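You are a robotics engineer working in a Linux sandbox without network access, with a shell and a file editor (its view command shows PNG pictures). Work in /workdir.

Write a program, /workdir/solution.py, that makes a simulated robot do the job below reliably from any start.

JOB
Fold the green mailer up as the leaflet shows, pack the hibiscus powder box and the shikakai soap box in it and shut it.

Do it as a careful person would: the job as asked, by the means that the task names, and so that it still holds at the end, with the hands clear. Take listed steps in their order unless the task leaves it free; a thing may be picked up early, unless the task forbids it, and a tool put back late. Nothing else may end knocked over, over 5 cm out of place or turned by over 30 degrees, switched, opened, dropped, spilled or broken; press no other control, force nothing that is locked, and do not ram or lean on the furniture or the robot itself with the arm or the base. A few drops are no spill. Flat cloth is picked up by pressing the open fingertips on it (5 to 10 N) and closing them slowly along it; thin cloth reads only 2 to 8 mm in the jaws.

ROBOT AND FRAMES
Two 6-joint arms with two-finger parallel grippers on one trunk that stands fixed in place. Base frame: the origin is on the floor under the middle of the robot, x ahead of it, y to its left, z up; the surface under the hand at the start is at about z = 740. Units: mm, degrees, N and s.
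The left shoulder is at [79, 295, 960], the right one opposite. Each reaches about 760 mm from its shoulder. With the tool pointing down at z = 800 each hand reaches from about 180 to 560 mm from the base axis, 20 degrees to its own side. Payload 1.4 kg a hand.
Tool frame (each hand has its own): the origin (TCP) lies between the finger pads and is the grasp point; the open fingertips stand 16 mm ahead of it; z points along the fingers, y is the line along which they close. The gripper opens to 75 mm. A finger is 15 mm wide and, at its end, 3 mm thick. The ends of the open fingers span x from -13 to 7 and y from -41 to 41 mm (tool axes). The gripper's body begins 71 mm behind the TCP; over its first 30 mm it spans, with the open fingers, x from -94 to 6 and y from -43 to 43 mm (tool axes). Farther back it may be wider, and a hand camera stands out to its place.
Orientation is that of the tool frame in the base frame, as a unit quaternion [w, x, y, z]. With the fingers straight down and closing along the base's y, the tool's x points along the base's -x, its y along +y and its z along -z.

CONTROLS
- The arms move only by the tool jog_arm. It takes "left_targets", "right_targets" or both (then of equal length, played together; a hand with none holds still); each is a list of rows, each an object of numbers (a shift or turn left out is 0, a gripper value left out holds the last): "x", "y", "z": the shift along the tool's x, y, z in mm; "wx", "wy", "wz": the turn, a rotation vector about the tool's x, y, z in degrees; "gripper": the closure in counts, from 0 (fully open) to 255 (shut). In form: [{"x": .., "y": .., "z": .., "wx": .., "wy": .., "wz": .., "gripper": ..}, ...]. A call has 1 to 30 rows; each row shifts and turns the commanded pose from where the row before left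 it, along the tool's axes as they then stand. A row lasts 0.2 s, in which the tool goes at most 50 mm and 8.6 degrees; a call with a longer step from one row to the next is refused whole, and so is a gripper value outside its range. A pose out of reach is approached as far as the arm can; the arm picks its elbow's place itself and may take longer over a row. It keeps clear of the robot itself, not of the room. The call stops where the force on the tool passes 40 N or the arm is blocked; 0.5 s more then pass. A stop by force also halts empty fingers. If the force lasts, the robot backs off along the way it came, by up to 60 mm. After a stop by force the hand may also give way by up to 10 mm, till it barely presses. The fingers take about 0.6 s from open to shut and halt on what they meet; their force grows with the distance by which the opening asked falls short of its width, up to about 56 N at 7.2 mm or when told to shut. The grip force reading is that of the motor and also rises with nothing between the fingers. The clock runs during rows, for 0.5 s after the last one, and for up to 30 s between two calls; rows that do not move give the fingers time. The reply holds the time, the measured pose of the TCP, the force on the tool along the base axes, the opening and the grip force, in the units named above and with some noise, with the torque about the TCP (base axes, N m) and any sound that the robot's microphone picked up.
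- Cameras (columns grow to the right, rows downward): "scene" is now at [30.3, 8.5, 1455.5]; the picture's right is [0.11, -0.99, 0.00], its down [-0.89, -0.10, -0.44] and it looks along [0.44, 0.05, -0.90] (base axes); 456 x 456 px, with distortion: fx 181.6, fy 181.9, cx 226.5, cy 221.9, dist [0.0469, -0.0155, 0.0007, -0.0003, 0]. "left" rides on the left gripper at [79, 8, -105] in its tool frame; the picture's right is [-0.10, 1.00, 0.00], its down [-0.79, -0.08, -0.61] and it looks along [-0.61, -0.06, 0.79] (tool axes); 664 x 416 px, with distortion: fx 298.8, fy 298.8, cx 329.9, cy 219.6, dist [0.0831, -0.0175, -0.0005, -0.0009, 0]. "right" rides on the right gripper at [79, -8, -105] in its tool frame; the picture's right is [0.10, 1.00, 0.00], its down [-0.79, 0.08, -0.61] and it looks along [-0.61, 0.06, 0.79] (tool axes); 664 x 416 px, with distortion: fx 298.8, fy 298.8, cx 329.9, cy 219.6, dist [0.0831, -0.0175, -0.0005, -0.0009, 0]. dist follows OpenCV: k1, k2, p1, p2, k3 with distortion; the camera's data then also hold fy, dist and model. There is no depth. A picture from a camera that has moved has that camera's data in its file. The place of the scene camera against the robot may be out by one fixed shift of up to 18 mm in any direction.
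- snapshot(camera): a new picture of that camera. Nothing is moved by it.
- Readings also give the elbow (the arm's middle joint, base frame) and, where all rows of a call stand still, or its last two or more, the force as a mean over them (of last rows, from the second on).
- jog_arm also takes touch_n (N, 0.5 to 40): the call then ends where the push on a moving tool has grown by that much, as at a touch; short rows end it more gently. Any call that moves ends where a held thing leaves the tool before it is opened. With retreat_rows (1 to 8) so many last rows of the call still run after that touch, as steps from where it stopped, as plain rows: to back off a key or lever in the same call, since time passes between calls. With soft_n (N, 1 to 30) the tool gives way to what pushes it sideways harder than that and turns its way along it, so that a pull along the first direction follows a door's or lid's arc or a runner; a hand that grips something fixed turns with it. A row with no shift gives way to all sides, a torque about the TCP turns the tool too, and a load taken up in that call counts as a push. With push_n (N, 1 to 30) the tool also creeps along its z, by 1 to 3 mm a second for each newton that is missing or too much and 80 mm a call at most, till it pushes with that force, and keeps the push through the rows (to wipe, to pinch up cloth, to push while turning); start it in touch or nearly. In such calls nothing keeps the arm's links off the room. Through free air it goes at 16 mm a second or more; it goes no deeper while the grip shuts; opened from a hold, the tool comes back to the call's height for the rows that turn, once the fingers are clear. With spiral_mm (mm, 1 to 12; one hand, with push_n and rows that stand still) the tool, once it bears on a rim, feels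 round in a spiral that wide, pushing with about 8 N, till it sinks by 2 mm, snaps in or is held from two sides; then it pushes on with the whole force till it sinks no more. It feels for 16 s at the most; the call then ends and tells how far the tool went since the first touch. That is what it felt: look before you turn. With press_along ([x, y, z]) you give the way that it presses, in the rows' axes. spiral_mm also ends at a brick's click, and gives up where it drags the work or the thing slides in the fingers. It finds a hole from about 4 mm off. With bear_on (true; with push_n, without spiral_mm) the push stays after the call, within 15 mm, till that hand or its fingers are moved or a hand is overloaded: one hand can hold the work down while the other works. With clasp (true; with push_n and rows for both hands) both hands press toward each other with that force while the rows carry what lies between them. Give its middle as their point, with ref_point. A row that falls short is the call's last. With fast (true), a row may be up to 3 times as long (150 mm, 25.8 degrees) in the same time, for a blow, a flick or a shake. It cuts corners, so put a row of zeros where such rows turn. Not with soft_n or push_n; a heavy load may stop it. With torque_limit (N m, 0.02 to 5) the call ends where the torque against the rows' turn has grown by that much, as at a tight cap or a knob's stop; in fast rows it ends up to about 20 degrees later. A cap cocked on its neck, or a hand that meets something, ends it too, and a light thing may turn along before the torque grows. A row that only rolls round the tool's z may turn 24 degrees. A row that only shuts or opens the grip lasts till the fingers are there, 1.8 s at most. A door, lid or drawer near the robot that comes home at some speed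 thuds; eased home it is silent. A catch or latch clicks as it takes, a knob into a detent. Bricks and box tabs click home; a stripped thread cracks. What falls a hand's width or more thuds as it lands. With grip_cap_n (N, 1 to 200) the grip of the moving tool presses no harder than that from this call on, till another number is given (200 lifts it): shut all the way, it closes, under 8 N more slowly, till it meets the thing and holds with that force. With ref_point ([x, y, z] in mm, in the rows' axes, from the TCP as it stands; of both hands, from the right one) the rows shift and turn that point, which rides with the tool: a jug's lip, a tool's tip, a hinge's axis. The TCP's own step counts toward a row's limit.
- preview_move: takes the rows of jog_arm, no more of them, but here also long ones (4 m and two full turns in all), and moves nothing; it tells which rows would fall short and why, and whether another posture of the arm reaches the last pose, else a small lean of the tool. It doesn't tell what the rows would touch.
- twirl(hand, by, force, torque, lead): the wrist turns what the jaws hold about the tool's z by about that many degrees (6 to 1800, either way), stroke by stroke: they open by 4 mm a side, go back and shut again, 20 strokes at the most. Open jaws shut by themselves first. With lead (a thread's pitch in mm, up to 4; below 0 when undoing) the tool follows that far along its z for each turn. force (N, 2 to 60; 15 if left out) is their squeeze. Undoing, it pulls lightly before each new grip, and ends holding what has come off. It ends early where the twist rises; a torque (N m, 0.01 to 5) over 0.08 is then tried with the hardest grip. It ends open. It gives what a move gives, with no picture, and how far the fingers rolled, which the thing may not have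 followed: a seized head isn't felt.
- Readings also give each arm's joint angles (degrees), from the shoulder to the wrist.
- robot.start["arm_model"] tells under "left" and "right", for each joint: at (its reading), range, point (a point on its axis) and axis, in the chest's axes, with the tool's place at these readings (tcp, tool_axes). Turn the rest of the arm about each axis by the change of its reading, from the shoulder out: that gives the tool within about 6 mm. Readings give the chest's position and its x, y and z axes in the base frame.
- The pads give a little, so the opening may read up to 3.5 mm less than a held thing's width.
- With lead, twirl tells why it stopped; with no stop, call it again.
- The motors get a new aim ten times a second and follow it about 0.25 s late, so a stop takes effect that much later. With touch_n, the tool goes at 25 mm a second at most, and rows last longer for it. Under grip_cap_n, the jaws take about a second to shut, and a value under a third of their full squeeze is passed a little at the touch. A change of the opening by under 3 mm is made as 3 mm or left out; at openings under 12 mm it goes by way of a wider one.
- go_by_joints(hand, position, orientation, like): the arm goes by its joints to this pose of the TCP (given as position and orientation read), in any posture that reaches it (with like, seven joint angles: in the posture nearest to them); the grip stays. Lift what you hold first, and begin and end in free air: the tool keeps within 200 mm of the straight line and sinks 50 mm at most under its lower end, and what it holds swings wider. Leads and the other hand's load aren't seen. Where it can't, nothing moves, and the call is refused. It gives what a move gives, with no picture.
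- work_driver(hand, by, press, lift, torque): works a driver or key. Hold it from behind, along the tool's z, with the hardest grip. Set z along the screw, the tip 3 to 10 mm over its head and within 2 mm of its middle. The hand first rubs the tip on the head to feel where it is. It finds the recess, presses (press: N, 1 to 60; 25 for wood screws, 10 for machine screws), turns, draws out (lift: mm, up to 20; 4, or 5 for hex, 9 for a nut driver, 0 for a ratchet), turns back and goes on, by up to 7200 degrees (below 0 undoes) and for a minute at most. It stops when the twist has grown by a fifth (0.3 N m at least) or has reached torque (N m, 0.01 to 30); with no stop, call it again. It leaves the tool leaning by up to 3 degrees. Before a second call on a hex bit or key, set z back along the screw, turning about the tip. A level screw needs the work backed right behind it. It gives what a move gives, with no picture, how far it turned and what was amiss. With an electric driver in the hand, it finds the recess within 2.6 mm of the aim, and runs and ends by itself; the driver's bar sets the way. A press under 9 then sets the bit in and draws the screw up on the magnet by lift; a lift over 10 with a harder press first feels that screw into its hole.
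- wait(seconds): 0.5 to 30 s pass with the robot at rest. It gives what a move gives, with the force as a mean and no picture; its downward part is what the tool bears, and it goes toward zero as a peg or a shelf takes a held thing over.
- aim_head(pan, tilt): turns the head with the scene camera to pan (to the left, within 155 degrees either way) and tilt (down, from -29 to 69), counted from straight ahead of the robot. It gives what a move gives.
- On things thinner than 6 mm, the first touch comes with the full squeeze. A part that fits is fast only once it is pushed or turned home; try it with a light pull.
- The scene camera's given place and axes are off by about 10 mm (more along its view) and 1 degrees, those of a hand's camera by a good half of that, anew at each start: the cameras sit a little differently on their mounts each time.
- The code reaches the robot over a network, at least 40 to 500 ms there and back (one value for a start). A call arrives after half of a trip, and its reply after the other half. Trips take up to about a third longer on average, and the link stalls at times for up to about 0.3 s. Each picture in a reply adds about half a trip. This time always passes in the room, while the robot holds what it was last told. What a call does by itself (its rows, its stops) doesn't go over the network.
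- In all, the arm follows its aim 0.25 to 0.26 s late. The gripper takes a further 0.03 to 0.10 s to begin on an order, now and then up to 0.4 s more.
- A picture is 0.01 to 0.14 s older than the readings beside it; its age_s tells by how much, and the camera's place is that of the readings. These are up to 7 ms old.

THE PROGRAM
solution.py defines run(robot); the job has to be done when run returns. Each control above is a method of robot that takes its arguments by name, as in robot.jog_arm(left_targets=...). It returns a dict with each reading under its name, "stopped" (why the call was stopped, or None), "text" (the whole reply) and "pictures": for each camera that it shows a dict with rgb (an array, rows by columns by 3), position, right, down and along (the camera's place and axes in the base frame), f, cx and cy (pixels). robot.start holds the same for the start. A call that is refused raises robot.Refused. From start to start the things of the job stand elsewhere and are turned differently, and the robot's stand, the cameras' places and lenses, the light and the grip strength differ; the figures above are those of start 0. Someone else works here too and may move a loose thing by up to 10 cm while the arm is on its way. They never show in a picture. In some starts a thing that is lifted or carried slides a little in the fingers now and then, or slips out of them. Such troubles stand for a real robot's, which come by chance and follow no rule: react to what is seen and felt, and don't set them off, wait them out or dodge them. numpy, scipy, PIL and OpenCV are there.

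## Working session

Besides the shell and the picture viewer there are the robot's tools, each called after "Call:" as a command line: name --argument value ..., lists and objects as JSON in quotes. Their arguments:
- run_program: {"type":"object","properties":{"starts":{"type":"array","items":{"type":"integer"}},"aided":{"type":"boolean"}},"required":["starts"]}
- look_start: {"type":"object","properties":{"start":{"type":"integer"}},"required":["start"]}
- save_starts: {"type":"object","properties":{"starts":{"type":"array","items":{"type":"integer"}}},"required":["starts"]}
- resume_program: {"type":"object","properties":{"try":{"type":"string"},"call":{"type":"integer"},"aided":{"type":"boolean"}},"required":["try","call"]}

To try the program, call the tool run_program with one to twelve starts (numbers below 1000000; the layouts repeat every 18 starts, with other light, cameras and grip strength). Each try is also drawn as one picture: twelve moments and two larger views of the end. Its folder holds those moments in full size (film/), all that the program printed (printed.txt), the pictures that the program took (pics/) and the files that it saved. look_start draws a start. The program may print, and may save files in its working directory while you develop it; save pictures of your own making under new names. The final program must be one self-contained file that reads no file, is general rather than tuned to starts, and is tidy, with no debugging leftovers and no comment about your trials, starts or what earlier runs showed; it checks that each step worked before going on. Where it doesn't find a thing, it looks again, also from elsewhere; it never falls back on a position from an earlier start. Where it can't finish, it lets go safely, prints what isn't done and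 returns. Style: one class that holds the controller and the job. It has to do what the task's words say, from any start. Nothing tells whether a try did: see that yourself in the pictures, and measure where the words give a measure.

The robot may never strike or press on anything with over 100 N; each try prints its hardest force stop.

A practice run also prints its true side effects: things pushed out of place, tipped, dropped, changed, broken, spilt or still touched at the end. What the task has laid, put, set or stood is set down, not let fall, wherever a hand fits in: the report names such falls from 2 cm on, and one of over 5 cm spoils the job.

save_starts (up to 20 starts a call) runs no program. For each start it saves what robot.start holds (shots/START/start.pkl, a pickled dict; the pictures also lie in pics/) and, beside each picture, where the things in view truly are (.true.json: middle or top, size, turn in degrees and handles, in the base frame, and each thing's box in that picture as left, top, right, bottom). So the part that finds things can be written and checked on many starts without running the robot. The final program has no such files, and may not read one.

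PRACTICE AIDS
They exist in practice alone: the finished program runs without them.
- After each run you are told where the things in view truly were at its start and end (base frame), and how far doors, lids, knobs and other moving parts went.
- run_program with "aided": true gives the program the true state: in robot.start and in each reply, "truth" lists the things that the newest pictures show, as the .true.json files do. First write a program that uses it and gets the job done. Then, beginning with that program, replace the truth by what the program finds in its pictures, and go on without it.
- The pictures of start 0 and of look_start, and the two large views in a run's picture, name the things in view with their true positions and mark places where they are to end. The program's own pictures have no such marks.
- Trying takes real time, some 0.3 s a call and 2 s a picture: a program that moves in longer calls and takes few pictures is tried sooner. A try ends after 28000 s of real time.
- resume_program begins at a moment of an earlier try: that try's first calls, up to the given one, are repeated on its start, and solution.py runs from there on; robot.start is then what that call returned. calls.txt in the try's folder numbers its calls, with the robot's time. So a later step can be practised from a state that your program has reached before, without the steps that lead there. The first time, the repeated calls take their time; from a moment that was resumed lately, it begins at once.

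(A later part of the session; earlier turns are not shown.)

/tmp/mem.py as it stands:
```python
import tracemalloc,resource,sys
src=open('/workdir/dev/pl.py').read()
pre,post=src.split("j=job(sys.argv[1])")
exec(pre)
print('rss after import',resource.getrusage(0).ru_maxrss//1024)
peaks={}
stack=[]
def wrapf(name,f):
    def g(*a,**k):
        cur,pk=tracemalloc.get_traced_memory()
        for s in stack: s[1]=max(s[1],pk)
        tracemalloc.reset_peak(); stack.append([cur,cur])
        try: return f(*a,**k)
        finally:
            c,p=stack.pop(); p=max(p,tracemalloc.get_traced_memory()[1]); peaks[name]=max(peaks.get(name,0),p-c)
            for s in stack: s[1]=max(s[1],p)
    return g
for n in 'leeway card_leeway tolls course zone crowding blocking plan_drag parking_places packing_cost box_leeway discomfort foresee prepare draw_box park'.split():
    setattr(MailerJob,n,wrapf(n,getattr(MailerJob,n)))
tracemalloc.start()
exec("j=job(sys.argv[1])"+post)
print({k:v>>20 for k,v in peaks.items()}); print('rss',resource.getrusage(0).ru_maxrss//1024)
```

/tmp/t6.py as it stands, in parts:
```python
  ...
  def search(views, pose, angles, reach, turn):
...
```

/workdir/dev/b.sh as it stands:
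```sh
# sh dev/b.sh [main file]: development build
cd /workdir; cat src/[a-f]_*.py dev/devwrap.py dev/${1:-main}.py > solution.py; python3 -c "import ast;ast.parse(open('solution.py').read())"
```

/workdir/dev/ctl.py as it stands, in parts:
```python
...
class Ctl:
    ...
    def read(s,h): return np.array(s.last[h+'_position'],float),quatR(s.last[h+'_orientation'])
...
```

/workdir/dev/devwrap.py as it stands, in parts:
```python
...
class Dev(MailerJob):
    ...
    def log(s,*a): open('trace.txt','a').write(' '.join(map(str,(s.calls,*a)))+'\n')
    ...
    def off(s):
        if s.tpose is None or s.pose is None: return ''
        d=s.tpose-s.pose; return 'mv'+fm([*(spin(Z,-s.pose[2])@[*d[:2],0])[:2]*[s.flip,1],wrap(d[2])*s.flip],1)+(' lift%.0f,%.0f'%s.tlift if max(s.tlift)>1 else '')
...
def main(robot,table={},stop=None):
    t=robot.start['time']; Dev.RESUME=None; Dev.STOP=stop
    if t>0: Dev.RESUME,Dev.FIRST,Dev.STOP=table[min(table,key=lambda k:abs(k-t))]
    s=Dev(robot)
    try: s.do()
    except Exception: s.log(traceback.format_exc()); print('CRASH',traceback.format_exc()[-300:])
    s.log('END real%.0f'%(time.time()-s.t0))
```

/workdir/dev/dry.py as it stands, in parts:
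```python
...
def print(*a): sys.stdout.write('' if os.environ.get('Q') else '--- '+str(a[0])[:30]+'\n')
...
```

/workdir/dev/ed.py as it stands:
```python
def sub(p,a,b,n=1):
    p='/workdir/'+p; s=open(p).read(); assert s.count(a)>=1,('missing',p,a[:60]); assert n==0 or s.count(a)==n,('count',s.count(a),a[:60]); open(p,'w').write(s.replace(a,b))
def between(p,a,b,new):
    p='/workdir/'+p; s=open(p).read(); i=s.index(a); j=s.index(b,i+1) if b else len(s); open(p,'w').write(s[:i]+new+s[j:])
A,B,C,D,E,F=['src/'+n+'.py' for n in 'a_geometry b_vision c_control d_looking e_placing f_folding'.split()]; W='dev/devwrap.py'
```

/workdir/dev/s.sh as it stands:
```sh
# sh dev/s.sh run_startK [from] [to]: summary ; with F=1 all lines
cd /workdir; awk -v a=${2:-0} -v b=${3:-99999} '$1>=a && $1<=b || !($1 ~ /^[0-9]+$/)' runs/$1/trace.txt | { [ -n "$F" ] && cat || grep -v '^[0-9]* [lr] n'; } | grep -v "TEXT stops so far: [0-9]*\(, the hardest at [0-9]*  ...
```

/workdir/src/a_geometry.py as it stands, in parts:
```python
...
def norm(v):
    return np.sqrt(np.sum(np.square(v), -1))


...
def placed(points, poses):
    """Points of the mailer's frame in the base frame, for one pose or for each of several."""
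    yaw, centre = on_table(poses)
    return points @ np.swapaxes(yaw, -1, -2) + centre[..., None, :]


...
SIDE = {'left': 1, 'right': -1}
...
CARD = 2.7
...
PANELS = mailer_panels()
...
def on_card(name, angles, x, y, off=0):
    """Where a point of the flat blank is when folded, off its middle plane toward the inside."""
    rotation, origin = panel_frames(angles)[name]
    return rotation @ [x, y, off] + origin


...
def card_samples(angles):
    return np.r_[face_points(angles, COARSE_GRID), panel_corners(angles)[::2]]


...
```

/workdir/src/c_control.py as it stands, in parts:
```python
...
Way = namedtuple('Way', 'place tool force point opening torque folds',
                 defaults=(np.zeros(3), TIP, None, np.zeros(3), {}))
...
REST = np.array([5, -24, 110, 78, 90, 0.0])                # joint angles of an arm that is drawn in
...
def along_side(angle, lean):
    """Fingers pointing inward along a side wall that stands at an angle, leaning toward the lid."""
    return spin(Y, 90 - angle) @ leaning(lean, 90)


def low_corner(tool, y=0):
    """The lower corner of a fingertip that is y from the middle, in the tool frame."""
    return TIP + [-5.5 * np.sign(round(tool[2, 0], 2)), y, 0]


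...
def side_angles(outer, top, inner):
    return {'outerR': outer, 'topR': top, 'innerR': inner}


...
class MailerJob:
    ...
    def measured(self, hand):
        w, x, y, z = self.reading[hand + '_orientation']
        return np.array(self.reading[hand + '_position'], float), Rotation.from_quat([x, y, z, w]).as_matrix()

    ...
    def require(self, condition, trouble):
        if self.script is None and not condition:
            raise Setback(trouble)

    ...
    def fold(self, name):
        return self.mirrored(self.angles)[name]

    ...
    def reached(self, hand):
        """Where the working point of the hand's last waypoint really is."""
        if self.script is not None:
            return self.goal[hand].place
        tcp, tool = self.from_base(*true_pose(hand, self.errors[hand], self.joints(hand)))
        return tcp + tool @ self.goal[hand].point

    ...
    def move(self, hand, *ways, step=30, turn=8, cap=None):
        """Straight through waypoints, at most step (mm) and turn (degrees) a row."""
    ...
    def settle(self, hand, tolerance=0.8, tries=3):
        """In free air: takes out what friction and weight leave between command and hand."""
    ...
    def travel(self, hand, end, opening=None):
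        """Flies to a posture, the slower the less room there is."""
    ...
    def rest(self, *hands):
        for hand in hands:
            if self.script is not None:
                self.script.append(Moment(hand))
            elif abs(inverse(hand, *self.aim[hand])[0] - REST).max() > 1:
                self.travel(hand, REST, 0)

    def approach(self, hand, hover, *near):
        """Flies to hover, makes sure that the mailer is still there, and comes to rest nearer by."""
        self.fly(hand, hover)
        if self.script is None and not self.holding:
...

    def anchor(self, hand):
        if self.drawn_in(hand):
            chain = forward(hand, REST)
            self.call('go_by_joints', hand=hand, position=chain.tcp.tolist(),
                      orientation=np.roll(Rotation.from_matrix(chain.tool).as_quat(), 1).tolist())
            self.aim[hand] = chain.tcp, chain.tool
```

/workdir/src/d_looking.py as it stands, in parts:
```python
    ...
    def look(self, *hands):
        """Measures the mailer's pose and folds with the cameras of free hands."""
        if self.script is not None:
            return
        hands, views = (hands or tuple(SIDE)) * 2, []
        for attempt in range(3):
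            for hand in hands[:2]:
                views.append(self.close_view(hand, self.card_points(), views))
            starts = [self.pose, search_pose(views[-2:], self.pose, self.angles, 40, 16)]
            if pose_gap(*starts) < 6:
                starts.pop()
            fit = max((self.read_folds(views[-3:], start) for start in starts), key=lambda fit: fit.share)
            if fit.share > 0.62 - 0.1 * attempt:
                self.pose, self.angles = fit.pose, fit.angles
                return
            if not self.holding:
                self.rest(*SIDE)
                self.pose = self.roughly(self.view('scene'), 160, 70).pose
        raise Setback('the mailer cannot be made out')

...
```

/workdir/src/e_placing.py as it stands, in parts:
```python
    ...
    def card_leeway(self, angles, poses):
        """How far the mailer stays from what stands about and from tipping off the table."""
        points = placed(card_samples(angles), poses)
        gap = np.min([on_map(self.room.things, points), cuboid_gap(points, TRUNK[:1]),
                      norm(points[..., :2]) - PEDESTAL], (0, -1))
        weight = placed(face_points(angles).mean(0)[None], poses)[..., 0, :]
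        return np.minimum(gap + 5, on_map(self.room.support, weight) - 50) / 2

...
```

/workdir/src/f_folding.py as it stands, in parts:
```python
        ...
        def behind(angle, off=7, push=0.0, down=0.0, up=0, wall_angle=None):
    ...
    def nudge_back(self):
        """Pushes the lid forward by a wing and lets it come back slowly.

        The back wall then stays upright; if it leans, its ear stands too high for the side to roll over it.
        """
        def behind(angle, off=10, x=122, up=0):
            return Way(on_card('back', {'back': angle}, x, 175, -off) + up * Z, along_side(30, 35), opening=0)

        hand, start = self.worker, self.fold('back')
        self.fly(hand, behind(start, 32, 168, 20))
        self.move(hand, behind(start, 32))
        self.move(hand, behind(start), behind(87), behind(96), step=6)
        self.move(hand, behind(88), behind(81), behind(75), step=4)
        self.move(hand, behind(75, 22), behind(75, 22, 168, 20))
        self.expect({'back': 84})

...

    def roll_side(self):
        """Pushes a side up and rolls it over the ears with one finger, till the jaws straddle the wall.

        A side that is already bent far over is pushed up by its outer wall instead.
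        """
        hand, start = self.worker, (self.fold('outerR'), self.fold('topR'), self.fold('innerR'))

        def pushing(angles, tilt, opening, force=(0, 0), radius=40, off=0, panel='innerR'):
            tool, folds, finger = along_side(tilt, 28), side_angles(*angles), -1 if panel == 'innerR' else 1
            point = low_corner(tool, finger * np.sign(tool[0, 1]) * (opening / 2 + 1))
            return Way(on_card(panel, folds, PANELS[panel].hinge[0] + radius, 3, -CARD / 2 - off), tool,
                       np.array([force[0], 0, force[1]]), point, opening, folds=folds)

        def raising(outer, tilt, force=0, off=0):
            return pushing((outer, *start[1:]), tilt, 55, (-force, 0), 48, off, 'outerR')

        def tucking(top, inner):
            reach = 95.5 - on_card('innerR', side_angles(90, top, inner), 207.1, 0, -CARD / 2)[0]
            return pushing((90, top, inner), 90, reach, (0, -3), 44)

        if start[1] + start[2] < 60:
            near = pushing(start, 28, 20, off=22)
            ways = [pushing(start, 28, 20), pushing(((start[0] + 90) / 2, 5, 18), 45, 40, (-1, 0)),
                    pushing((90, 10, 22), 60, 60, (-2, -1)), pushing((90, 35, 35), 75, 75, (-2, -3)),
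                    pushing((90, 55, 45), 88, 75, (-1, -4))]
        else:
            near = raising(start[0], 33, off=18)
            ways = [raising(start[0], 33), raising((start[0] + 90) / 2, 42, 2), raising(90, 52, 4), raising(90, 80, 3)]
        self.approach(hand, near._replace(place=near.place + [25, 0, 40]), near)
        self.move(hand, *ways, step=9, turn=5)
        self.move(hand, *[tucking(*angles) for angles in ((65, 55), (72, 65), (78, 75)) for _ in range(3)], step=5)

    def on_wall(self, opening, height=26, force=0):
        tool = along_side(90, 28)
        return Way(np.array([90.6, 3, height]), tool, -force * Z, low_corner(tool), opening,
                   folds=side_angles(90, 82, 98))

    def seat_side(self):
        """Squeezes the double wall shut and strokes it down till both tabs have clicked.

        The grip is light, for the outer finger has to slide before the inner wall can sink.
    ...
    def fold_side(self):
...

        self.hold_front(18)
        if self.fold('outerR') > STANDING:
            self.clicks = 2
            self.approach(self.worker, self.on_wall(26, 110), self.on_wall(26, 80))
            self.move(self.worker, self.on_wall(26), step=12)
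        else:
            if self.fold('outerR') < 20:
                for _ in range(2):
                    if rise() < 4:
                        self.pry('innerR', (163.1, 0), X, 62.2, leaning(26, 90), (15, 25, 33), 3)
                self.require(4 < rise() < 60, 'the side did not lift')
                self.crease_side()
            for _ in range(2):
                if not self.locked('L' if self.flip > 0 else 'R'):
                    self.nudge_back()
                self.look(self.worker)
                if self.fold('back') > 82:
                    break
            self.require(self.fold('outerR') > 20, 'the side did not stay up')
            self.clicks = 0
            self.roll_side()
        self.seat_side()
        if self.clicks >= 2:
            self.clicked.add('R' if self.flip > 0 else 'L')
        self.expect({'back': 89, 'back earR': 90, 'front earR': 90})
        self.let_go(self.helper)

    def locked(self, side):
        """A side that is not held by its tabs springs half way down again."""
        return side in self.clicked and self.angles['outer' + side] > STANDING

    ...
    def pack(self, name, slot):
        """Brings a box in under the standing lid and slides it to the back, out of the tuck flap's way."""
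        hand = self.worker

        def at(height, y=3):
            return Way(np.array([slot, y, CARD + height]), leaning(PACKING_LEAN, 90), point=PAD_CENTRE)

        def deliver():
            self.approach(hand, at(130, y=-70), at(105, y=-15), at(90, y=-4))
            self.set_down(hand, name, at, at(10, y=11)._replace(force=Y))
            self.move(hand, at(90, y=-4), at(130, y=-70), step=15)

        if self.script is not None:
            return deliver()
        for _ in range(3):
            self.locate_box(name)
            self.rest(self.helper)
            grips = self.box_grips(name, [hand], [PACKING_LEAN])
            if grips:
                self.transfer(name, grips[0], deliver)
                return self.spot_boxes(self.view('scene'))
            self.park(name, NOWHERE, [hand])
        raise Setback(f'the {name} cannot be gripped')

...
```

```bash
cd /workdir; for r in runs/09[2-7]_start* runs/10[37]_start*; do [ $r = runs/096_start30 ] && continue; grep -h -B1 -A1 "out of reach" $r/trace.txt 2>/dev/null| grep -v SETBACK | grep -v "^--" | sed -e 's/mv[^ ]* //; s/approached as far as the arm can: //; s/the arm can.t take that pose from this posture; /POSTURE /; s/ hand out of reach, rows* [0-9, ]*//' | cut -c1-100 | tr '\n' '|' | sed "s/^/$(basename $r) /" | cut -c1-520; grep -q "out of reach" $r/trace.txt 2>/dev/null && echo; done; F=1 sh dev/s.sh 107_start307 74 84
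```

```text
092_start37 114 r n5 g22,-61,3 e-0,1,-1 F0,-2,17 op59.8/10 front=25  |116 TEXT right(row 1: POSTURE short by 0.0 mm and 3.0 degrees)|116 r n2 g22,-61,3 e-1,-8,6 F1,-0,2 op74.8/0 front=9  |

096_start113 286 r n5 g22,-59,3 e-0,1,-1 F-1,-2,16 op60.2/5 front=26  |288 TEXT right(row 1: POSTURE short by 0.0 mm and 4.0 degrees)|288 r n2 g22,-59,3 e-4,-6,5 F0,-0,2 op75.0/0 front=10  |

103_start251 882 l n18 fly 233,284,1036 e3   |883 TEXT right(row 18: the arm would meet the other arm; short by 11.0 mm and 1.0 degrees)|883 > recover|884 TEXT right(row 8: the arm would meet the other arm; short by 10.0 mm and 0.0 degrees)|884 r n13 fly 332,222,890 e0   |885 TEXT right(row 8: the arm would meet the other arm; short by 10.0 mm and 0.0 degrees)|885 r n13 fly 332,222,890 e0   |886 TEXT right(row 8: the arm would meet the other arm; short by 10.0 mm and 0.0 degrees)|

103_start271 87 r n5 g22,-61,3 e0,1,-3 F-4,-3,17 op60.0/10 front=25  |89 TEXT right(row 1: POSTURE short by 0.0 mm and 4.0 degrees)|89 r n2 g22,-61,3 e-4,-8,5 F-1,-1,1 op74.8/0 front=10  |

103_start277 331 r n5 g22,-61,3 e0,2,-0 F-3,-4,18 op60.0/11 front=25  |333 TEXT right(row 1: POSTURE short by 0.0 mm and 4.0 degrees)|333 r n2 g22,-61,3 e-2,-5,5 F1,-0,1 op75.0/0 front=10  |

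107_start307 78 r n5 g22,-61,3 e-1,1,-2 F-0,-1,16 op60.0/10 front=25  |80 TEXT right(row 1: POSTURE short by 0.0 mm and 3.0 degrees)|80 r n2 g22,-61,3 e-2,-4,5 F3,-0,2 op74.5/0 front=10  |

74 r n12 g22,-56,3 e-1,-2,-3 F0,-0,19 op72.6/0 mv-3.0,-4.8,0.3   
75 r n5 g22,-56,3 e-2,-4,-3 F1,-3,18 op60.4/13 mv-2.4,-8.4,-0.7   
76 r n4 g22,-56,3 e-2,-4,-3 F0,-2,18 op60.4/11 mv-2.4,-8.4,-0.7   
77 r n7 g22,-61,3 e-1,-0,-2 F-0,-2,16 op60.0/11 mv-2.4,-8.4,-0.7 f=13  
78 r n5 g22,-61,3 e-1,1,-2 F-0,-1,16 op60.0/10 mv-2.4,-8.4,-0.7 f=25  
80 TEXT right hand out of reach, approached as far as the arm can: row 1 (row 1: the arm can't take that pose from this posture; short by 0.0 mm and 3.0 degrees)
80 r n2 g22,-61,3 e-2,-4,5 F3,-0,2 op74.5/0 mv-2.4,-7.0,-0.7 f=10  
81 r n5 g22,-58,49 e-3,1,-6 F0,-0,-0 op74.5/0 mv-3.1,-6.2,-0.7   
82 r n11 fly 347,-117,990 e9 mv-3.1,-6.2,-0.7   
84 r n11 fly 442,-309,959 e15 mv-3.1,-6.2,-0.7   
```

```bash
cd /workdir; cat > /tmp/e1.py <<'EOF'
exec(open('/workdir/dev/ed.py').read())
sub(E,'''        points = placed(card_samples(angles), poses)
        gap =''','''        if poses.size > 6000:
            return np.concatenate([self.card_leeway(angles, part) for part in np.array_split(poses, 2)])
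        points = placed(card_samples(angles), poses)
        gap =''')
sub(C,'''                self.travel(hand, REST, 0)

''','''                self.travel(hand, REST, 0)
                if not self.holding and norm(self.measured(hand)[0] - self.aim[hand][0]) > 6:
                    self.anchor(hand)

''')
sub(C,'''    def anchor(self, hand):
''','''    def anchor(self, hand):
        """Sets a resting arm's command outright, as rows are relative and one that fell short leaves it off."""
''')
sub(F,'''                    self.rest(self.helper)
                    action()''','''                    self.rest(*SIDE)
                    action()''')
sub(F,'''        self.move(hand, behind(start, 32))
''','''        self.move(hand, behind(start, 32))
        self.settle(hand, 4, 2)
''')
sub(F,'''            self.require(self.fold('outerR') > 20, 'the side did not stay up')
''','''            self.require(self.fold('outerR') > 20, 'the side did not stay up')
            self.require(self.fold('back') > 78 - 2 * len(self.failed_at), 'the back wall leans')
''')
between(F,'''    def roll_side(self):''','''    def on_wall(self''','''    def roll_side(self):
        """Pushes a side up and rolls it over the ears with one finger, till the jaws straddle the wall.

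        A side that is already bent far over is pushed up by its outer wall instead. If the inner crease
        has given way before the one under the top, the finger bears close to the ridge, to bend that one.
        """
        hand, start = self.worker, (self.fold('outerR'), self.fold('topR'), self.fold('innerR'))

        def pushing(angles, tilt, opening, force=(0, 0), radius=40, off=0, panel='innerR'):
            tool, folds, finger = along_side(tilt, 28), side_angles(*angles), -1 if panel == 'innerR' else 1
            point = low_corner(tool, finger * np.sign(tool[0, 1]) * (opening / 2 + 1))
            return Way(on_card(panel, folds, PANELS[panel].hinge[0] + radius, 3, -CARD / 2 - off), tool,
                       np.array([force[0], 0, force[1]]), point, opening, folds=folds)

        def raising(outer, tilt, force=(0, 0), off=0, opening=55, radius=48):
            return pushing((outer, *start[1:]), tilt, opening, force, radius, off, 'outerR')

        def tucking(top, inner):
            reach = 95.5 - on_card('innerR', side_angles(90, top, inner), 207.1, 0, -CARD / 2)[0]
            return pushing((90, top, inner), 90, reach, (0, -3), 44)

        ways = [tucking(*angles) for angles in ((65, 55), (72, 65), (78, 75)) for _ in range(3)]
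        if start[1] + start[2] < 60:
            near = pushing(start, 28, 20, off=22)
            rising = [pushing(start, 28, 20), pushing(((start[0] + 90) / 2, 5, 18), 45, 40, (-1, 0)),
                      pushing((90, 10, 22), 60, 60, (-2, -1)), pushing((90, 35, 35), 75, 75, (-2, -3)),
                      pushing((90, 55, 45), 88, 75, (-1, -4))]
        else:
            near = raising(start[0], 33, off=18)
            rising = [raising(start[0], 33), raising((start[0] + 90) / 2, 42, (-2, 0)), raising(90, 52, (-4, 0)),
                      raising(90, 80, (-3, 0))]
            if start[2] > start[1]:
                rising[2:] = [raising(90, 40, (-3, 0))] + [raising(90, 40, (-3, 0), 0, 24, 52)] * 3
                ways = [raising(90, tilt, (-3, -force), 0, opening, radius) for tilt, force, opening, radius in (
                    (50, 4, 20, 52), (65, 8, 16, 52), (80, 10, 13, 52), (90, 10, 13, 50), (90, 4, 13, 30))]
        self.approach(hand, near._replace(place=near.place + [25, 0, 40]), near)
        self.move(hand, *rising, step=9, turn=5)
        for way in ways: self.move(hand, way, step=5)
        self.require(self.reached(hand)[2] < 50, 'the side did not roll over the ears')

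''')
EOF
python3 /tmp/e1.py; cat > dev/main.py <<'EOF'


def run(robot):
    main(robot, {1096: (('107_start307', 432), 'right side', 'left side')})
EOF
cat /tmp/main_plain.py; sh dev/b.sh; python3 /tmp/mem.py runs/107_start308/state_40.pkl | tail -2; grep -n "^43[123] " runs/107_start307/calls.txt
```

```text
def run(robot):
    main(robot)
{'leeway': 72, 'card_leeway': 31, 'discomfort': 72, 'zone': 3, 'foresee': 24, 'crowding': 21, 'tolls': 25, 'course': 1, 'parking_places': 3, 'box_leeway': 8, 'packing_cost': 8, 'park': 8, 'plan_drag': 65, 'prepare': 81, 'blocking': 80}
rss 212
431:431 1096.4 s snapshot
432:432 1100.3 s snapshot
433:433 1104.5 s jog_arm
```

Call:
resume_program --try "107_start307" --call 432 --aided true

```text
start 307: the program ran to its end; ended at 1886 s after 376 calls; force stops 0; side effects: none; picture: runs/108_start307/film.png
truly, at the start (base frame, mm): green mailer middle [467.0, -44.0, 741.0], turned -109.0 degrees; hibiscus powder box middle [455.0, 336.0, 749.0], turned -143.0 degrees; green mailer inside top [471.0, -45.0, 743.0], turned -109.0 degrees; shikakai soap box middle [368.0, 225.0, 749.0], turned -47.0 degrees; green mailer right front ear middle [347.0, -124.0, 741.0], turned to -0.0 degrees (shut 90.0, open 0.0); green mailer front wall middle [384.0, -15.0, 741.0], turned to 0.0 degrees (shut 90.0, open 0.0); green mailer right outer wall middle [426.0, -162.0, 741.0], turned to -0.0 degrees (shut 90.0, open 0.0); green mailer left front ear middle [423.0, 93.0, 741.0], turned to -0.0 degrees (shut 90.0, open 0.0); green mailer right wall top middle [414.0, -195.0, 741.0], turned to 0.0 degrees (shut 90.0, open 0.0); green mailer right inner wall middle [403.0, -227.0, 741.0], turned to 0.0 degrees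 (shut 90.0, open 0.0); green mailer left outer wall middle [508.0, 74.0, 741.0], turned to -0.0 degrees (shut 90.0, open 0.0); green mailer right back ear middle [511.0, -181.0, 741.0], turned to 0.0 degrees (shut 90.0, open 0.0); green mailer left wall top middle [520.0, 107.0, 741.0], turned to 0.0 degrees (shut 90.0, open 0.0); green mailer back wall middle [550.0, -73.0, 741.0], turned to -0.0 degrees (shut 90.0, open 0.0); green mailer left inner wall middle [531.0, 139.0, 741.0], turned to 0.0 degrees (shut 90.0, open 0.0); green mailer left back ear middle [587.0, 36.0, 741.0], turned to 0.0 degrees (shut 90.0, open 0.0)
truly, at the end (base frame, mm): green mailer middle [469.0, -76.0, 741.0], turned -110.0 degrees; hibiscus powder box middle [455.0, 336.0, 749.0], turned -143.0 degrees; green mailer inside top [473.0, -77.0, 743.0], turned -110.0 degrees; shikakai soap box middle [573.0, 282.0, 749.0], turned -39.0 degrees; green mailer right inner wall middle [432.0, -177.0, 815.0], turned to 62.0 degrees (shut 90.0, open 0.0); green mailer right wall top middle [423.0, -200.0, 795.0], turned to 32.4 degrees (shut 90.0, open 0.0); green mailer right lid wing middle [500.0, -200.0, 859.0], turned to 1.4 degrees (shut 90.0, open 0.0); green mailer right front ear middle [408.0, -149.0, 772.0], turned to 90.7 degrees (shut 90.0, open 0.0); green mailer right outer wall middle [430.0, -182.0, 766.0], turned to 51.8 degrees (shut 90.0, open 0.0); green mailer right back ear middle [471.0, -174.0, 775.0], turned to 86.3 degrees (shut 90.0, open 0.0); green mailer tuck flap middle [547.0, -105.0, 940.0], turned to 0.2 degrees (shut 90.0, open 0.0); green mailer front wall middle [415.0, -56.0, 773.0], turned to 88.0 degrees (shut 90.0, open 0.0); green mailer lid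 middle [537.0, -101.0, 858.0], turned to 1.0 degrees (shut 90.0, open 0.0); folded uniform shorts middle [428.0, -567.0, 763.0], turned -90.0 degrees; green mailer back wall middle [526.0, -97.0, 773.0], turned to 81.8 degrees (shut 90.0, open 0.0); folded uniform shorts middle [416.0, -576.0, 747.0], turned -91.0 degrees
truly, parts that move: green mailer right front ear turns from 90 (shut) to 0 (open) degrees: -0 at the start, -25 to 152.2 on the way, 90.7 at the end; green mailer front wall turns from 90 (shut) to 0 (open) degrees: 0 at the start, 0 to 147 on the way, 88 at the end; green mailer right outer wall turns from 90 (shut) to 0 (open) degrees: -0 at the start, -0.1 to 90.6 on the way, 51.8 at the end; green mailer left front ear turns from 90 (shut) to 0 (open) degrees: -0 at the start, -25 to 155.1 on the way, 92.3 at the end; green mailer right wall top turns from 90 (shut) to 0 (open) degrees: 0 at the start, -4.1 to 60.5 on the way, 32.4 at the end; green mailer right inner wall turns from 90 (shut) to 0 (open) degrees: 0 at the start, -0.1 to 109 on the way, 62 at the end; green mailer left outer wall turns from 90 (shut) to 0 (open) degrees: -0 at the start, -0.6 to 1.3 on the way, 0.5 at the end; green mailer right back ear turns from 90 (shut) to 0 (open) degrees: 0 at the start, -14.2 to 144.5 on the way, 86.3 at the end
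Not finished (stopped in row 4 (right hand): the held thing left the tool; the commanded pose is now the measured one): the right side is not locked; the left side is not locked; the hibiscus powder box is not packed; the shikakai soap box is not packed; the right wing is not in; the left wing is not in; the lid is not shut
```

```bash
cd /workdir; F=1 W=150 sh dev/s.sh 108_start307 | sed -e 's/mv[^ ]* //' | grep -m2 -A16 "> roll_side"
```

```text
455 > roll_side
456 r n20 g164,3,65 e-2,1,1 F-1,0,1 op55.5/0   
457 r n2 g139,3,25 e-1,1,2 F-1,-1,1 op55.5/0 tR=34 iR=65  
458 r n1 g139,3,25 e-1,1,1 F1,-0,2 op55.5/0 iR=68  
459 r n1 g139,3,25 e-0,2,0 F-0,1,2 op55.5/0   
460 r n1 g139,3,25 e-1,1,0 F1,1,2 op55.5/0   
461 r n14 g95,3,53 e-1,-4,-3 F2,-0,0 op22.4/3 oR=90 tR=38 iR=77 beR=90  
462 TEXT stopped in row 4 (right hand): the held thing left the tool; the commanded pose is now the measured one
462 SETBACK stopped in row 4 (right hand): the held thing left the tool; the commanded pose is now the measured one
462 r n5 g95,3,53 e0,-1,-1 F2,-0,-0 op19.8/3 oR=89 tR=41 iR=84  stopped in row 4 (right hand): the held thing left the tool; the comma
462 > recover
463 r n13 fly 425,-139,849 e4 oR=52 tR=32 iR=62 beR=86 b=82  
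464 r n8 fly 236,-283,1034 e2   
465 l n13 fly 392,84,826 e8   
466 l n13 fly 237,283,1039 e4   
469 l n4 fly 376,255,1011 e5   
471 r n9 fly 490,-173,1011 e1   
--
496 > roll_side
497 r n17 g163,3,67 e-0,2,4 F0,1,1 op54.7/0   
498 r n2 g138,3,27 e-1,1,4 F1,0,1 op54.7/0   
499 r n1 g138,3,27 e0,2,-0 F-0,1,2 op54.7/0 oR=50 tR=34 iR=68  
500 r n1 g138,3,27 e-0,1,0 F1,1,-0 op54.7/0   
501 r n1 g138,3,27 e-0,-0,-0 F1,1,0 op54.7/0   
502 r n14 g95,3,53 e-2,-4,-3 F2,-0,0 op23.9/2 oR=90 tR=38 iR=72 beR=90  
503 TEXT stopped in row 3 (right hand): the held thing left the tool; the commanded pose is now the measured one
503 SETBACK stopped in row 3 (right hand): the held thing left the tool; the commanded pose is now the measured one
503 r n5 g95,3,53 e1,-0,-0 F1,-0,0 op19.0/4 tR=44 iR=86  stopped in row 3 (right hand): the held thing left the tool; the commanded po
503 > recover
504 r n13 fly 430,-140,849 e3 oR=52 tR=32 iR=62 beR=86 b=82  
505 r n8 fly 237,-283,1033 e3   
506 l n13 fly 396,85,827 e8   
507 l n13 fly 236,283,1037 e3   
510 l n4 fly 348,221,1029 e3   
512 r n14 fly 374,-165,961 e3   
```

```bash
cd /workdir; cat > /tmp/e1.py <<'EOF'
exec(open('/workdir/dev/ed.py').read())
sub(F,'''            self.clicks = 0
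            self.roll_side()
        self.seat_side()
''','''            self.clicks, self.loose_grip = 0, True
            self.roll_side()
        self.seat_side()
        self.loose_grip = False
''')
EOF
python3 /tmp/e1.py; cat > dev/main.py <<'EOF'


def run(robot):
    global ATTEMPTS
    ATTEMPTS = 1
    main(robot, {1096: (('107_start307', 432), 'right side', 'left side')})
EOF
sh dev/b.sh
```

```text
(no output)
```

Call:
resume_program --try "107_start307" --call 432 --aided true

```text
start 307: the program ran to its end; ended at 1327 s after 91 calls; force stops 0; side effects: none; picture: runs/109_start307/film.png
truly, at the start (base frame, mm): green mailer middle [467.0, -44.0, 741.0], turned -109.0 degrees; hibiscus powder box middle [455.0, 336.0, 749.0], turned -143.0 degrees; green mailer inside top [471.0, -45.0, 743.0], turned -109.0 degrees; shikakai soap box middle [368.0, 225.0, 749.0], turned -47.0 degrees; green mailer right front ear middle [347.0, -124.0, 741.0], turned to -0.0 degrees (shut 90.0, open 0.0); green mailer front wall middle [384.0, -15.0, 741.0], turned to 0.0 degrees (shut 90.0, open 0.0); green mailer right outer wall middle [426.0, -162.0, 741.0], turned to -0.0 degrees (shut 90.0, open 0.0); green mailer left front ear middle [423.0, 93.0, 741.0], turned to -0.0 degrees (shut 90.0, open 0.0); green mailer right wall top middle [414.0, -195.0, 741.0], turned to 0.0 degrees (shut 90.0, open 0.0); green mailer right inner wall middle [403.0, -227.0, 741.0], turned to 0.0 degrees (shut 90.0, open 0.0); green mailer left outer wall middle [508.0, 74.0, 741.0], turned to -0.0 degrees (shut 90.0, open 0.0); green mailer right back ear middle [511.0, -181.0, 741.0], turned to 0.0 degrees (shut 90.0, open 0.0); green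 mailer left wall top middle [520.0, 107.0, 741.0], turned to 0.0 degrees (shut 90.0, open 0.0); green mailer back wall middle [550.0, -73.0, 741.0], turned to -0.0 degrees (shut 90.0, open 0.0); green mailer left inner wall middle [531.0, 139.0, 741.0], turned to 0.0 degrees (shut 90.0, open 0.0); green mailer left back ear middle [587.0, 36.0, 741.0], turned to 0.0 degrees (shut 90.0, open 0.0)
truly, at the end (base frame, mm): green mailer middle [455.0, -3.0, 741.0], turned -89.0 degrees; hibiscus powder box middle [455.0, 336.0, 749.0], turned -143.0 degrees; green mailer inside top [459.0, -3.0, 743.0], turned -89.0 degrees; shikakai soap box middle [573.0, 282.0, 749.0], turned -39.0 degrees; green mailer right wall top middle [458.0, -136.0, 794.0], turned to 34.4 degrees (shut 90.0, open 0.0); green mailer right inner wall middle [457.0, -107.0, 809.0], turned to 72.6 degrees (shut 90.0, open 0.0); green mailer right front ear middle [425.0, -94.0, 773.0], turned to 89.5 degrees (shut 90.0, open 0.0); green mailer left inner wall middle [450.0, 191.0, 743.0], turned to 0.0 degrees (shut 90.0, open 0.0); green mailer left front ear middle [420.0, 85.0, 773.0], turned to 92.5 degrees (shut 90.0, open 0.0); green mailer right outer wall middle [458.0, -116.0, 766.0], turned to 51.6 degrees (shut 90.0, open 0.0); green mailer left lid wing middle [528.0, 104.0, 858.0], turned to 0.6 degrees (shut 90.0, open 0.0); green mailer right lid wing middle [533.0, -107.0, 858.0], turned to 1.3 degrees (shut 90.0, open 0.0); green mailer left wall top middle [451.0, 156.0, 742.0], turned to 0.1 degrees (shut 90.0, open 0.0); green mailer left outer wall middle [452.0, 122.0, 742.0], turned to 0.7 degrees (shut 90.0, open 0.0); green mailer right back ear middle [494.0, -94.0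, 775.0], turned to 86.3 degrees (shut 90.0, open 0.0); green mailer left back ear middle [489.0, 90.0, 775.0], turned to 84.4 degrees (shut 90.0, open 0.0)
truly, parts that move: green mailer right front ear turns from 90 (shut) to 0 (open) degrees: -0 at the start, -0 to 91.1 on the way, 89.5 at the end; green mailer front wall turns from 90 (shut) to 0 (open) degrees: 0 at the start, 0 to 92.4 on the way, 87.8 at the end; green mailer right outer wall turns from 90 (shut) to 0 (open) degrees: -0 at the start, -0 to 90.4 on the way, 51.6 at the end; green mailer left front ear turns from 90 (shut) to 0 (open) degrees: -0 at the start, -0 to 92.7 on the way, 92.5 at the end; green mailer right wall top turns from 90 (shut) to 0 (open) degrees: 0 at the start, 0 to 64.6 on the way, 34.4 at the end; green mailer right inner wall turns from 90 (shut) to 0 (open) degrees: 0 at the start, 0 to 121.2 on the way, 72.6 at the end; green mailer left outer wall turns from 90 (shut) to 0 (open) degrees: -0 at the start, -0 to 1.1 on the way, 0.7 at the end; green mailer right back ear turns from 90 (shut) to 0 (open) degrees: 0 at the start, 0 to 90.3 on the way, 86.3 at the end
Not finished (it did not hold): the right side is not locked; the left side is not locked; the hibiscus powder box is not packed; the shikakai soap box is not packed; the right wing is not in; the left wing is not in; the lid is not shut
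```

```bash
cd /workdir; F=1 W=150 sh dev/s.sh 109_start307 | sed -e 's/mv[^ ]* //' | grep -m1 -A44 "> roll_side" | grep -v "TEXT\|SETBACK"
```

```text
457 > roll_side
458 r n12 g164,3,66 e1,1,1 F-0,0,1 op55.5/0   
459 r n2 g139,3,26 e-0,2,3 F0,-1,3 op55.5/0 iR=64  
460 r n1 g139,3,26 e-0,2,1 F0,-0,1 op55.5/0 tR=34 iR=68  
461 r n1 g139,3,26 e-0,2,1 F0,1,1 op55.5/0   
462 r n1 g139,3,26 e-0,-0,-1 F1,0,1 op55.5/0   
463 r n14 g95,3,53 e-1,-6,-4 F2,-1,-0 op22.4/3 oR=90 tR=39 iR=81 beR=90  
465 r n3 g95,3,53 e-2,-3,-3 F4,2,5 op19.0/1 tR=44 iR=87  
465 r n5 g95,3,53 e-2,-3,-3 F4,2,5 op19.0/1   
467 r n1 g95,3,53 e-3,-3,-3 F2,2,7 op15.6/3 tR=57 iR=94  
467 r n5 g95,3,53 e-3,-3,-3 F2,2,7 op15.6/3   
469 r n1 g95,3,53 e-3,-9,-10 F1,2,5 op13.3/3 tR=61 iR=108  
469 r n2 g95,3,53 e-3,-9,-10 F1,2,5 op13.3/3   
471 r n1 g95,3,51 e-3,-13,-17 F2,2,4 op12.9/2 iR=111  
471 r n3 g95,3,51 e-3,-13,-17 F2,2,4 op12.9/2   
472 r n5 g95,3,31 e-3,-13,-5 F0,3,3 op12.9/2 iR=113  
472 > seat_side
473 r n8 g91,3,26 e-2,-11,-0 F-1,1,4 op8.4/35 tR=63 iR=117  
474 r n6 g91,3,26 e-2,-11,-0 F-0,-1,3 op8.4/35   
475 r n23 g91,3,26 e-2,-13,-2 F0,-1,14 op8.4/35   
476 r n12 g91,3,26 e-1,-15,-4 F1,-3,20 op8.4/35   
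477 r n8 g91,3,26 e-0,-18,-6 F-0,-2,24 op8.4/34   
478 r n20 g91,3,24 e-2,-10,2 F1,-3,2 op8.4/34   
479 r n11 g91,3,26 e-3,-8,1 F-1,-1,4 op10.6/1 tR=58 iR=119 b=83  
480 r n8 g91,3,26 e-3,-8,1 F-0,0,4 op8.4/37   
481 r n6 g91,3,26 e-3,-8,1 F-0,1,4 op8.4/36   
482 r n22 g91,3,27 e-2,-10,-3 F1,-3,14 op8.4/37 tR=60  
483 r n12 g91,3,27 e-2,-12,-4 F0,-2,21 op8.4/38   
484 r n8 g91,3,27 e-0,-15,-6 F-0,-1,23 op8.4/37   
485 r n6 g91,3,27 e1,-16,-9 F1,-1,24 op8.4/37   
486 r n23 g91,3,22 e-2,-8,5 F2,-3,4 op8.4/37   
487 r n11 g91,3,26 e-3,-8,3 F-0,-1,2 op10.6/1 tR=58  
488 r n8 g91,3,26 e-2,-7,2 F-0,-1,3 op8.0/55 iR=121  
489 r n6 g91,3,26 e-2,-7,2 F0,-1,3 op8.7/19 tR=59  
490 r n22 g91,3,28 e-3,-10,-2 F-0,-1,12 op8.7/19 iR=119  
491 r n12 g91,3,28 e-2,-11,-4 F0,-1,19 op8.7/19 tR=61  
492 r n8 g91,3,28 e-1,-15,-6 F0,1,22 op8.7/19   
```

```bash
cd /workdir; cat > /tmp/e1.py <<'EOF'
exec(open('/workdir/dev/ed.py').read())
between(F,'''    def roll_side(self):''','''    def on_wall(self''','''    def roll_side(self):
        """Pushes a side up and rolls it over the ears with one finger, till the jaws straddle the wall.

        A side that is already bent far over is pushed up by its outer wall instead.
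        """
        hand, start = self.worker, (self.fold('outerR'), self.fold('topR'), self.fold('innerR'))

        def pushing(angles, tilt, opening, force=(0, 0), radius=40, off=0, panel='innerR'):
            tool, folds, finger = along_side(tilt, 28), side_angles(*angles), -1 if panel == 'innerR' else 1
            point = low_corner(tool, finger * np.sign(tool[0, 1]) * (opening / 2 + 1))
            return Way(on_card(panel, folds, PANELS[panel].hinge[0] + radius, 3, -CARD / 2 - off), tool,
                       np.array([force[0], 0, force[1]]), point, opening, folds=folds)

        def raising(outer, tilt, force=0, off=0):
            return pushing((outer, *start[1:]), tilt, 55, (-force, 0), 48, off, 'outerR')

        def tucking(top, inner):
            reach = 95.5 - on_card('innerR', side_angles(90, top, inner), 207.1, 0, -CARD / 2)[0]
            return pushing((90, top, inner), 90, reach, (0, -3), 44)

        if start[1] + start[2] < 60:
            near = pushing(start, 28, 20, off=22)
            ways = [pushing(start, 28, 20), pushing(((start[0] + 90) / 2, 5, 18), 45, 40, (-1, 0)),
                    pushing((90, 10, 22), 60, 60, (-2, -1)), pushing((90, 35, 35), 75, 75, (-2, -3)),
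                    pushing((90, 55, 45), 88, 75, (-1, -4))]
        else:
            near = raising(start[0], 33, off=18)
            ways = [raising(start[0], 33), raising((start[0] + 90) / 2, 42, 2), raising(90, 52, 4), raising(90, 80, 3)]
        self.approach(hand, near._replace(place=near.place + [25, 0, 40]), near)
        self.move(hand, *ways, step=9, turn=5)
        self.move(hand, *[tucking(*angles) for angles in ((65, 55), (72, 65), (78, 75)) for _ in range(3)], step=5)
        self.require(self.reached(hand)[2] < 48, 'the side did not roll over the ears')

''')
sub(F,'''            for _ in range(2):
                if not self.locked(''','''            for _ in range(3):
                if not self.locked(''')
sub(F,"self.fold('back') > 78 - 2 * len(self.failed_at)","self.fold('back') > 81 - len(self.failed_at)")
EOF
python3 /tmp/e1.py; cp /tmp/main_plain.py dev/main.py; sh dev/s.sh 107_start304 | grep -B3 -A3 "SETBACK" | sed -e 's/mv[^ ]* //' | cut -c1-140; F=1 sh dev/s.sh 107_start304 | grep -B4 "TEXT stopped" | sed -e 's/mv[^ ]* //' | cut -c1-140; cat > /tmp/st.py <<'EOF'
import glob,re,sys
# strokes per side and the grip in each
for r in sorted(sum((glob.glob(f'runs/{a}_start*') for a in sys.argv[1:]),[])):
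    L=open(r+'/trace.txt').read().splitlines(); o=[]
    for i,l in enumerate(L):
        if '> seat_side' in l:
            s=''
            for m in L[i+1:]:
                if not re.match(r'\d+ [lr] n',m) and 'TEXT' not in m: break
                g=re.search(r' n(\d+) g91,3,(\d+) .* op([\d.]+)/(\d+)',m)
                if g and g[1]=='6' and g[2]=='26' and float(g[3])<12: s+=f' [{g[4]}N]'
                s+='c'*m.count('CLICK')
            o.append(s)
    print(r[5:],' |'.join(o)[:200])
EOF
python3 /tmp/st.py 103 107
```

```text
89 COURSE 339,-188,103 -> 340,-60,8 cost 0 togo 109
89 > drag
97 TEXT stopped in row 16 (left hand): the force on the tool passed its limit at 40 N (the readings are from after the stop); the commanded 
97 SETBACK stopped in row 16 (left hand): the force on the tool passed its limit at 40 N (the readings are from after the stop); the command
97 > recover
105 LOOK 0.74 6s 394,-141,88 
106 COURSE 394,-141,88 -> 340,-60,8 cost 0 togo 93
--
290 > hold_down
301 LOOK 0.91 9s 306,-142,-112 f=86 feR=-9 feL=-8 wL=11
308 TEXT stopped in row 5 (right hand): the force on the tool passed its limit at 40 N (the readings are from after the stop); the commanded
308 SETBACK stopped in row 5 (right hand): the force on the tool passed its limit at 40 N (the readings are from after the stop); the comman
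308 > recover
318 LOOK 0.88 8s 301,-139,-110 f=86 feR=-8 feL=-8 wL=15
319 COURSE 301,-139,-110 -> 360,-100,-105 cost 312 togo 370
--
727 SAVE prepared t1712 real1298
730 BOX hibi 618,119,-39 true 623,125,749,-39,0
730 > pick left hibiscus powder box 618,119,-39
736 SETBACK the hibiscus powder box is not in the jaws
736 > recover
744 LOOK 0.73 3s 386,-80,-112 f=88 b=89 oR=91 tR=82 iR=98 beR=90 feR=90 [L]
745 COURSE 386,-80,-112 -> 400,-140,-120 cost 4 togo 62
93 l n1 g194,0,10 e2,2,-2 F-2,-1,-0 op0.0/40   
94 l n1 g194,0,10 e1,0,-1 F-1,0,-0 op0.0/39   
95 l n1 g194,0,10 e-0,-0,1 F0,0,0 op0.0/40   
96 l n4 g194,0,1 e-2,1,1 F-0,1,6 op0.0/40   
97 TEXT stopped in row 16 (left hand): the force on the tool passed its limit at 40 N (the readings are from after the stop); the commanded 
--
304 l n1 g143,174,19 e1,-0,2 F-0,-3,1 op22.0/0   
305 l n1 g143,174,19 e0,0,-0 F0,-3,0 op22.0/0   
306 l n4 g126,182,17 e2,2,1 F0,3,-1 op22.0/0   
307 l n4 g107,188,23 e3,-0,-2 F0,1,-0 op22.1/1 wR=20  
308 TEXT stopped in row 5 (right hand): the force on the tool passed its limit at 40 N (the readings are from after the stop); the commanded
103_start120  [15N]c [16N] | [15N]c [15N]
103_start124  [18N]c [14N] | [14N]c [14N]
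103_start216  [15N]c [14N] | [14N]c [14N]
103_start248  [15N]c [16N] | [16N]c [15N]
103_start249  [14N]c [14N] | [14N]c [14N]
103_start251  [16N]c [16N] | [15N]c [16N]
103_start256  [15N]c [15N] | [14N]c [15N]
103_start262  [15N]c [16N] | | [17N] [16N]c
103_start269  [15N]c [16N] | [15N]c [16N]
103_start271  [32N] [13N]c | [14N]c [14N]
103_start277  [14N]c [14N] | [14N]c [15N]
103_start278  [14N]c [14N] | [15N]c [14N]
107_start251  [15N]c [16N] | [16N]c [15N]
107_start300  [15N]c [15N] | [15N]c [16N]
107_start301  [27N] [14N]c | [34N] [14N]c
107_start302  [15N]c [16N] | [15N]c [15N]
107_start303  [14N]c [14N] | [13N]c [14N]
107_start304  [14N]c [14N] | [14N]c [14N]
107_start305  [15N]c [15N] | [15N]c [15N]
107_start306  [14N]c [15N] | [14N]c [14N]
107_start307  [17N] [17N] | [14N] [39N] [36N] [11N] [39N] | [14N] [41N] [35N] [11N] | [14N] [14N] [40N] [40N] [14N] | [14N] [14N] [39N] | [14N] [39N] [37N] | [14N] [31N] [30N] [14N] [39N] | [14N] [14N] [30N] [14N]
107_start308 
107_start309 
107_start310  [15N]c [14N] | [28N] [29N] [16N]c
```

```bash
cd /workdir; F=1 W=230 sh dev/s.sh 107_start304 97 98;  F=1 W=150 sh dev/s.sh 107_start304 288 310 | grep -v TEXT; F=1 W=150 sh dev/s.sh 107_start304 728 737
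```

```text
97 TEXT stopped in row 16 (left hand): the force on the tool passed its limit at 40 N (the readings are from after the stop); the commanded pose is now the measured one
97 SETBACK stopped in row 16 (left hand): the force on the tool passed its limit at 40 N (the readings are from after the stop); the commanded pose is now the measured one
97 l n16 g226,-197,1 e-3,18,-0 F0,-2,0 op0.0/0 mv36.2,-73.9,-14.3   stopped in row 16 (left hand): the force on the tool passed its limit at 40 N (the readings are from after the stop); the commanded pose is now the measured one
97 > recover
98 l n13 fly 464,66,814 e7 mv36.2,-73.9,-14.3   
288 r n8 fly 377,-339,1030 e5 mv-7.7,10.9,1.5   
289 LOOK 0.93 4s 304,-140,-112 mv-6.3,7.5,0.8 f=87 feR=-7 feL=-9 wL=10
289 COURSE 304,-140,-112 -> 304,-140,-112 cost 1126 togo 370
289 PREP back wall is n 304,-140,-112 -1 left leeway 7 49s
289 SAVE prepared t614 real571
290 r n9 fly 236,-283,1034 e2 mv6.3,7.5,-0.8   
290 > hold_down
291 r n10 g-20,20,68 e1,-0,-1 F-0,1,1 op0.0/40 mv6.3,7.5,-0.8   
293 r n2 g-20,20,14 e1,0,1 F-0,-1,2 op0.0/40 mv6.3,7.5,-0.8   
294 r n1 g-20,20,14 e-0,-0,-1 F2,1,-2 op0.0/40 mv6.3,7.5,-0.8   
295 r n1 g-20,20,14 e-0,-1,-1 F1,0,0 op0.0/40 mv6.3,7.5,-0.8   
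296 r n1 g-20,20,14 e-0,-1,-1 F-0,-0,1 op0.0/40 mv6.3,7.5,-0.8   
297 r n9 g-20,20,3 e-0,-2,-1 F2,-2,16 op0.0/40 mv6.3,7.5,-0.8   
298 l n19 fly 389,-19,1021 e2 mv6.3,7.5,-0.8   
300 l n16 fly 211,68,1024 e3 mv6.3,7.5,-0.8   
301 LOOK 0.91 9s 306,-142,-112 mv7.3,5.1,-0.8 f=86 feR=-9 feL=-8 wL=11
302 l n16 g143,174,69 e1,-2,3 F1,-1,0 op22.0/0 mv7.3,5.1,-0.8   
303 l n2 g143,174,19 e2,-1,-1 F0,-3,1 op22.0/0 mv7.3,5.1,-0.8   
304 l n1 g143,174,19 e1,-0,2 F-0,-3,1 op22.0/0 mv7.3,5.1,-0.8   
305 l n1 g143,174,19 e0,0,-0 F0,-3,0 op22.0/0 mv7.3,5.1,-0.8   
306 l n4 g126,182,17 e2,2,1 F0,3,-1 op22.0/0 mv7.3,5.1,-0.8   
307 l n4 g107,188,23 e3,-0,-2 F0,1,-0 op22.1/1 mv7.3,5.1,-0.8 wR=20  
308 SETBACK stopped in row 5 (right hand): the force on the tool passed its limit at 40 N (the readings are from after the stop); the commanded pose i
308 l n5 g111,188,16 e0,1,0 F2,-0,-0 op2.2/47 mv7.6,6.1,-0.8 wR=27  stopped in row 5 (right hand): the force on the tool passed its limit at 40 N (the
308 > recover
309 l n13 fly 516,-45,788 e6 mv8.4,2.5,-2.8 wR=14  
310 l n16 fly 236,283,1035 e2 mv8.4,2.5,-2.8   
728 r n4 fly 236,-288,1038 e5 mv-7.3,4.8,0.3   
729 l n8 fly 484,124,877 e6 mv-7.3,4.8,0.3   
730 BOX hibi 618,119,-39 true 623,125,749,-39,0
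730 > pick left hibiscus powder box 618,119,-39
731 l n27 g-273,139,80 e2,1,4 F1,-1,-0 op75.0/0 mv-7.3,4.8,0.3   
733 l n2 g-273,141,36 e2,0,5 F0,-1,1 op75.0/0 mv-7.3,4.8,0.3   
734 l n1 g-273,141,36 e0,0,0 F1,-5,1 op75.0/0 mv-7.3,4.8,0.3   
735 l n3 g-273,141,11 e1,2,0 F1,0,1 op75.0/0 mv-7.3,4.8,0.3   
736 l n7 g-273,141,11 e-0,3,-1 F0,2,1 op0.0/0 mv-7.3,4.8,0.3   
736 SETBACK the hibiscus powder box is not in the jaws
736 > recover
737 l n13 fly 597,138,813 e2 mv-7.3,4.8,0.3   
```

```bash
cd /workdir; cat > /tmp/e1.py <<'EOF'
exec(open('/workdir/dev/ed.py').read())
sub(W,"s.log('END real%.0f'%(time.time()-s.t0))","s.log('END real%.0f'%(time.time()-s.t0),'rss',__import__('resource').getrusage(0).ru_maxrss//1024,'cpu%.0f'%time.process_time())")
EOF
python3 /tmp/e1.py; sh dev/b.sh; cat runs/09*/trace.txt runs/10*/trace.txt | grep -o "the hardest at [0-9]* N" | sort | uniq -c; rm -rf runs/0[0-8]*/v runs/0[0-8]*/state_*.pkl; df -h /workdir | tail -1
```

```text
/dev/vda        252G   26G   57G  31% /
```

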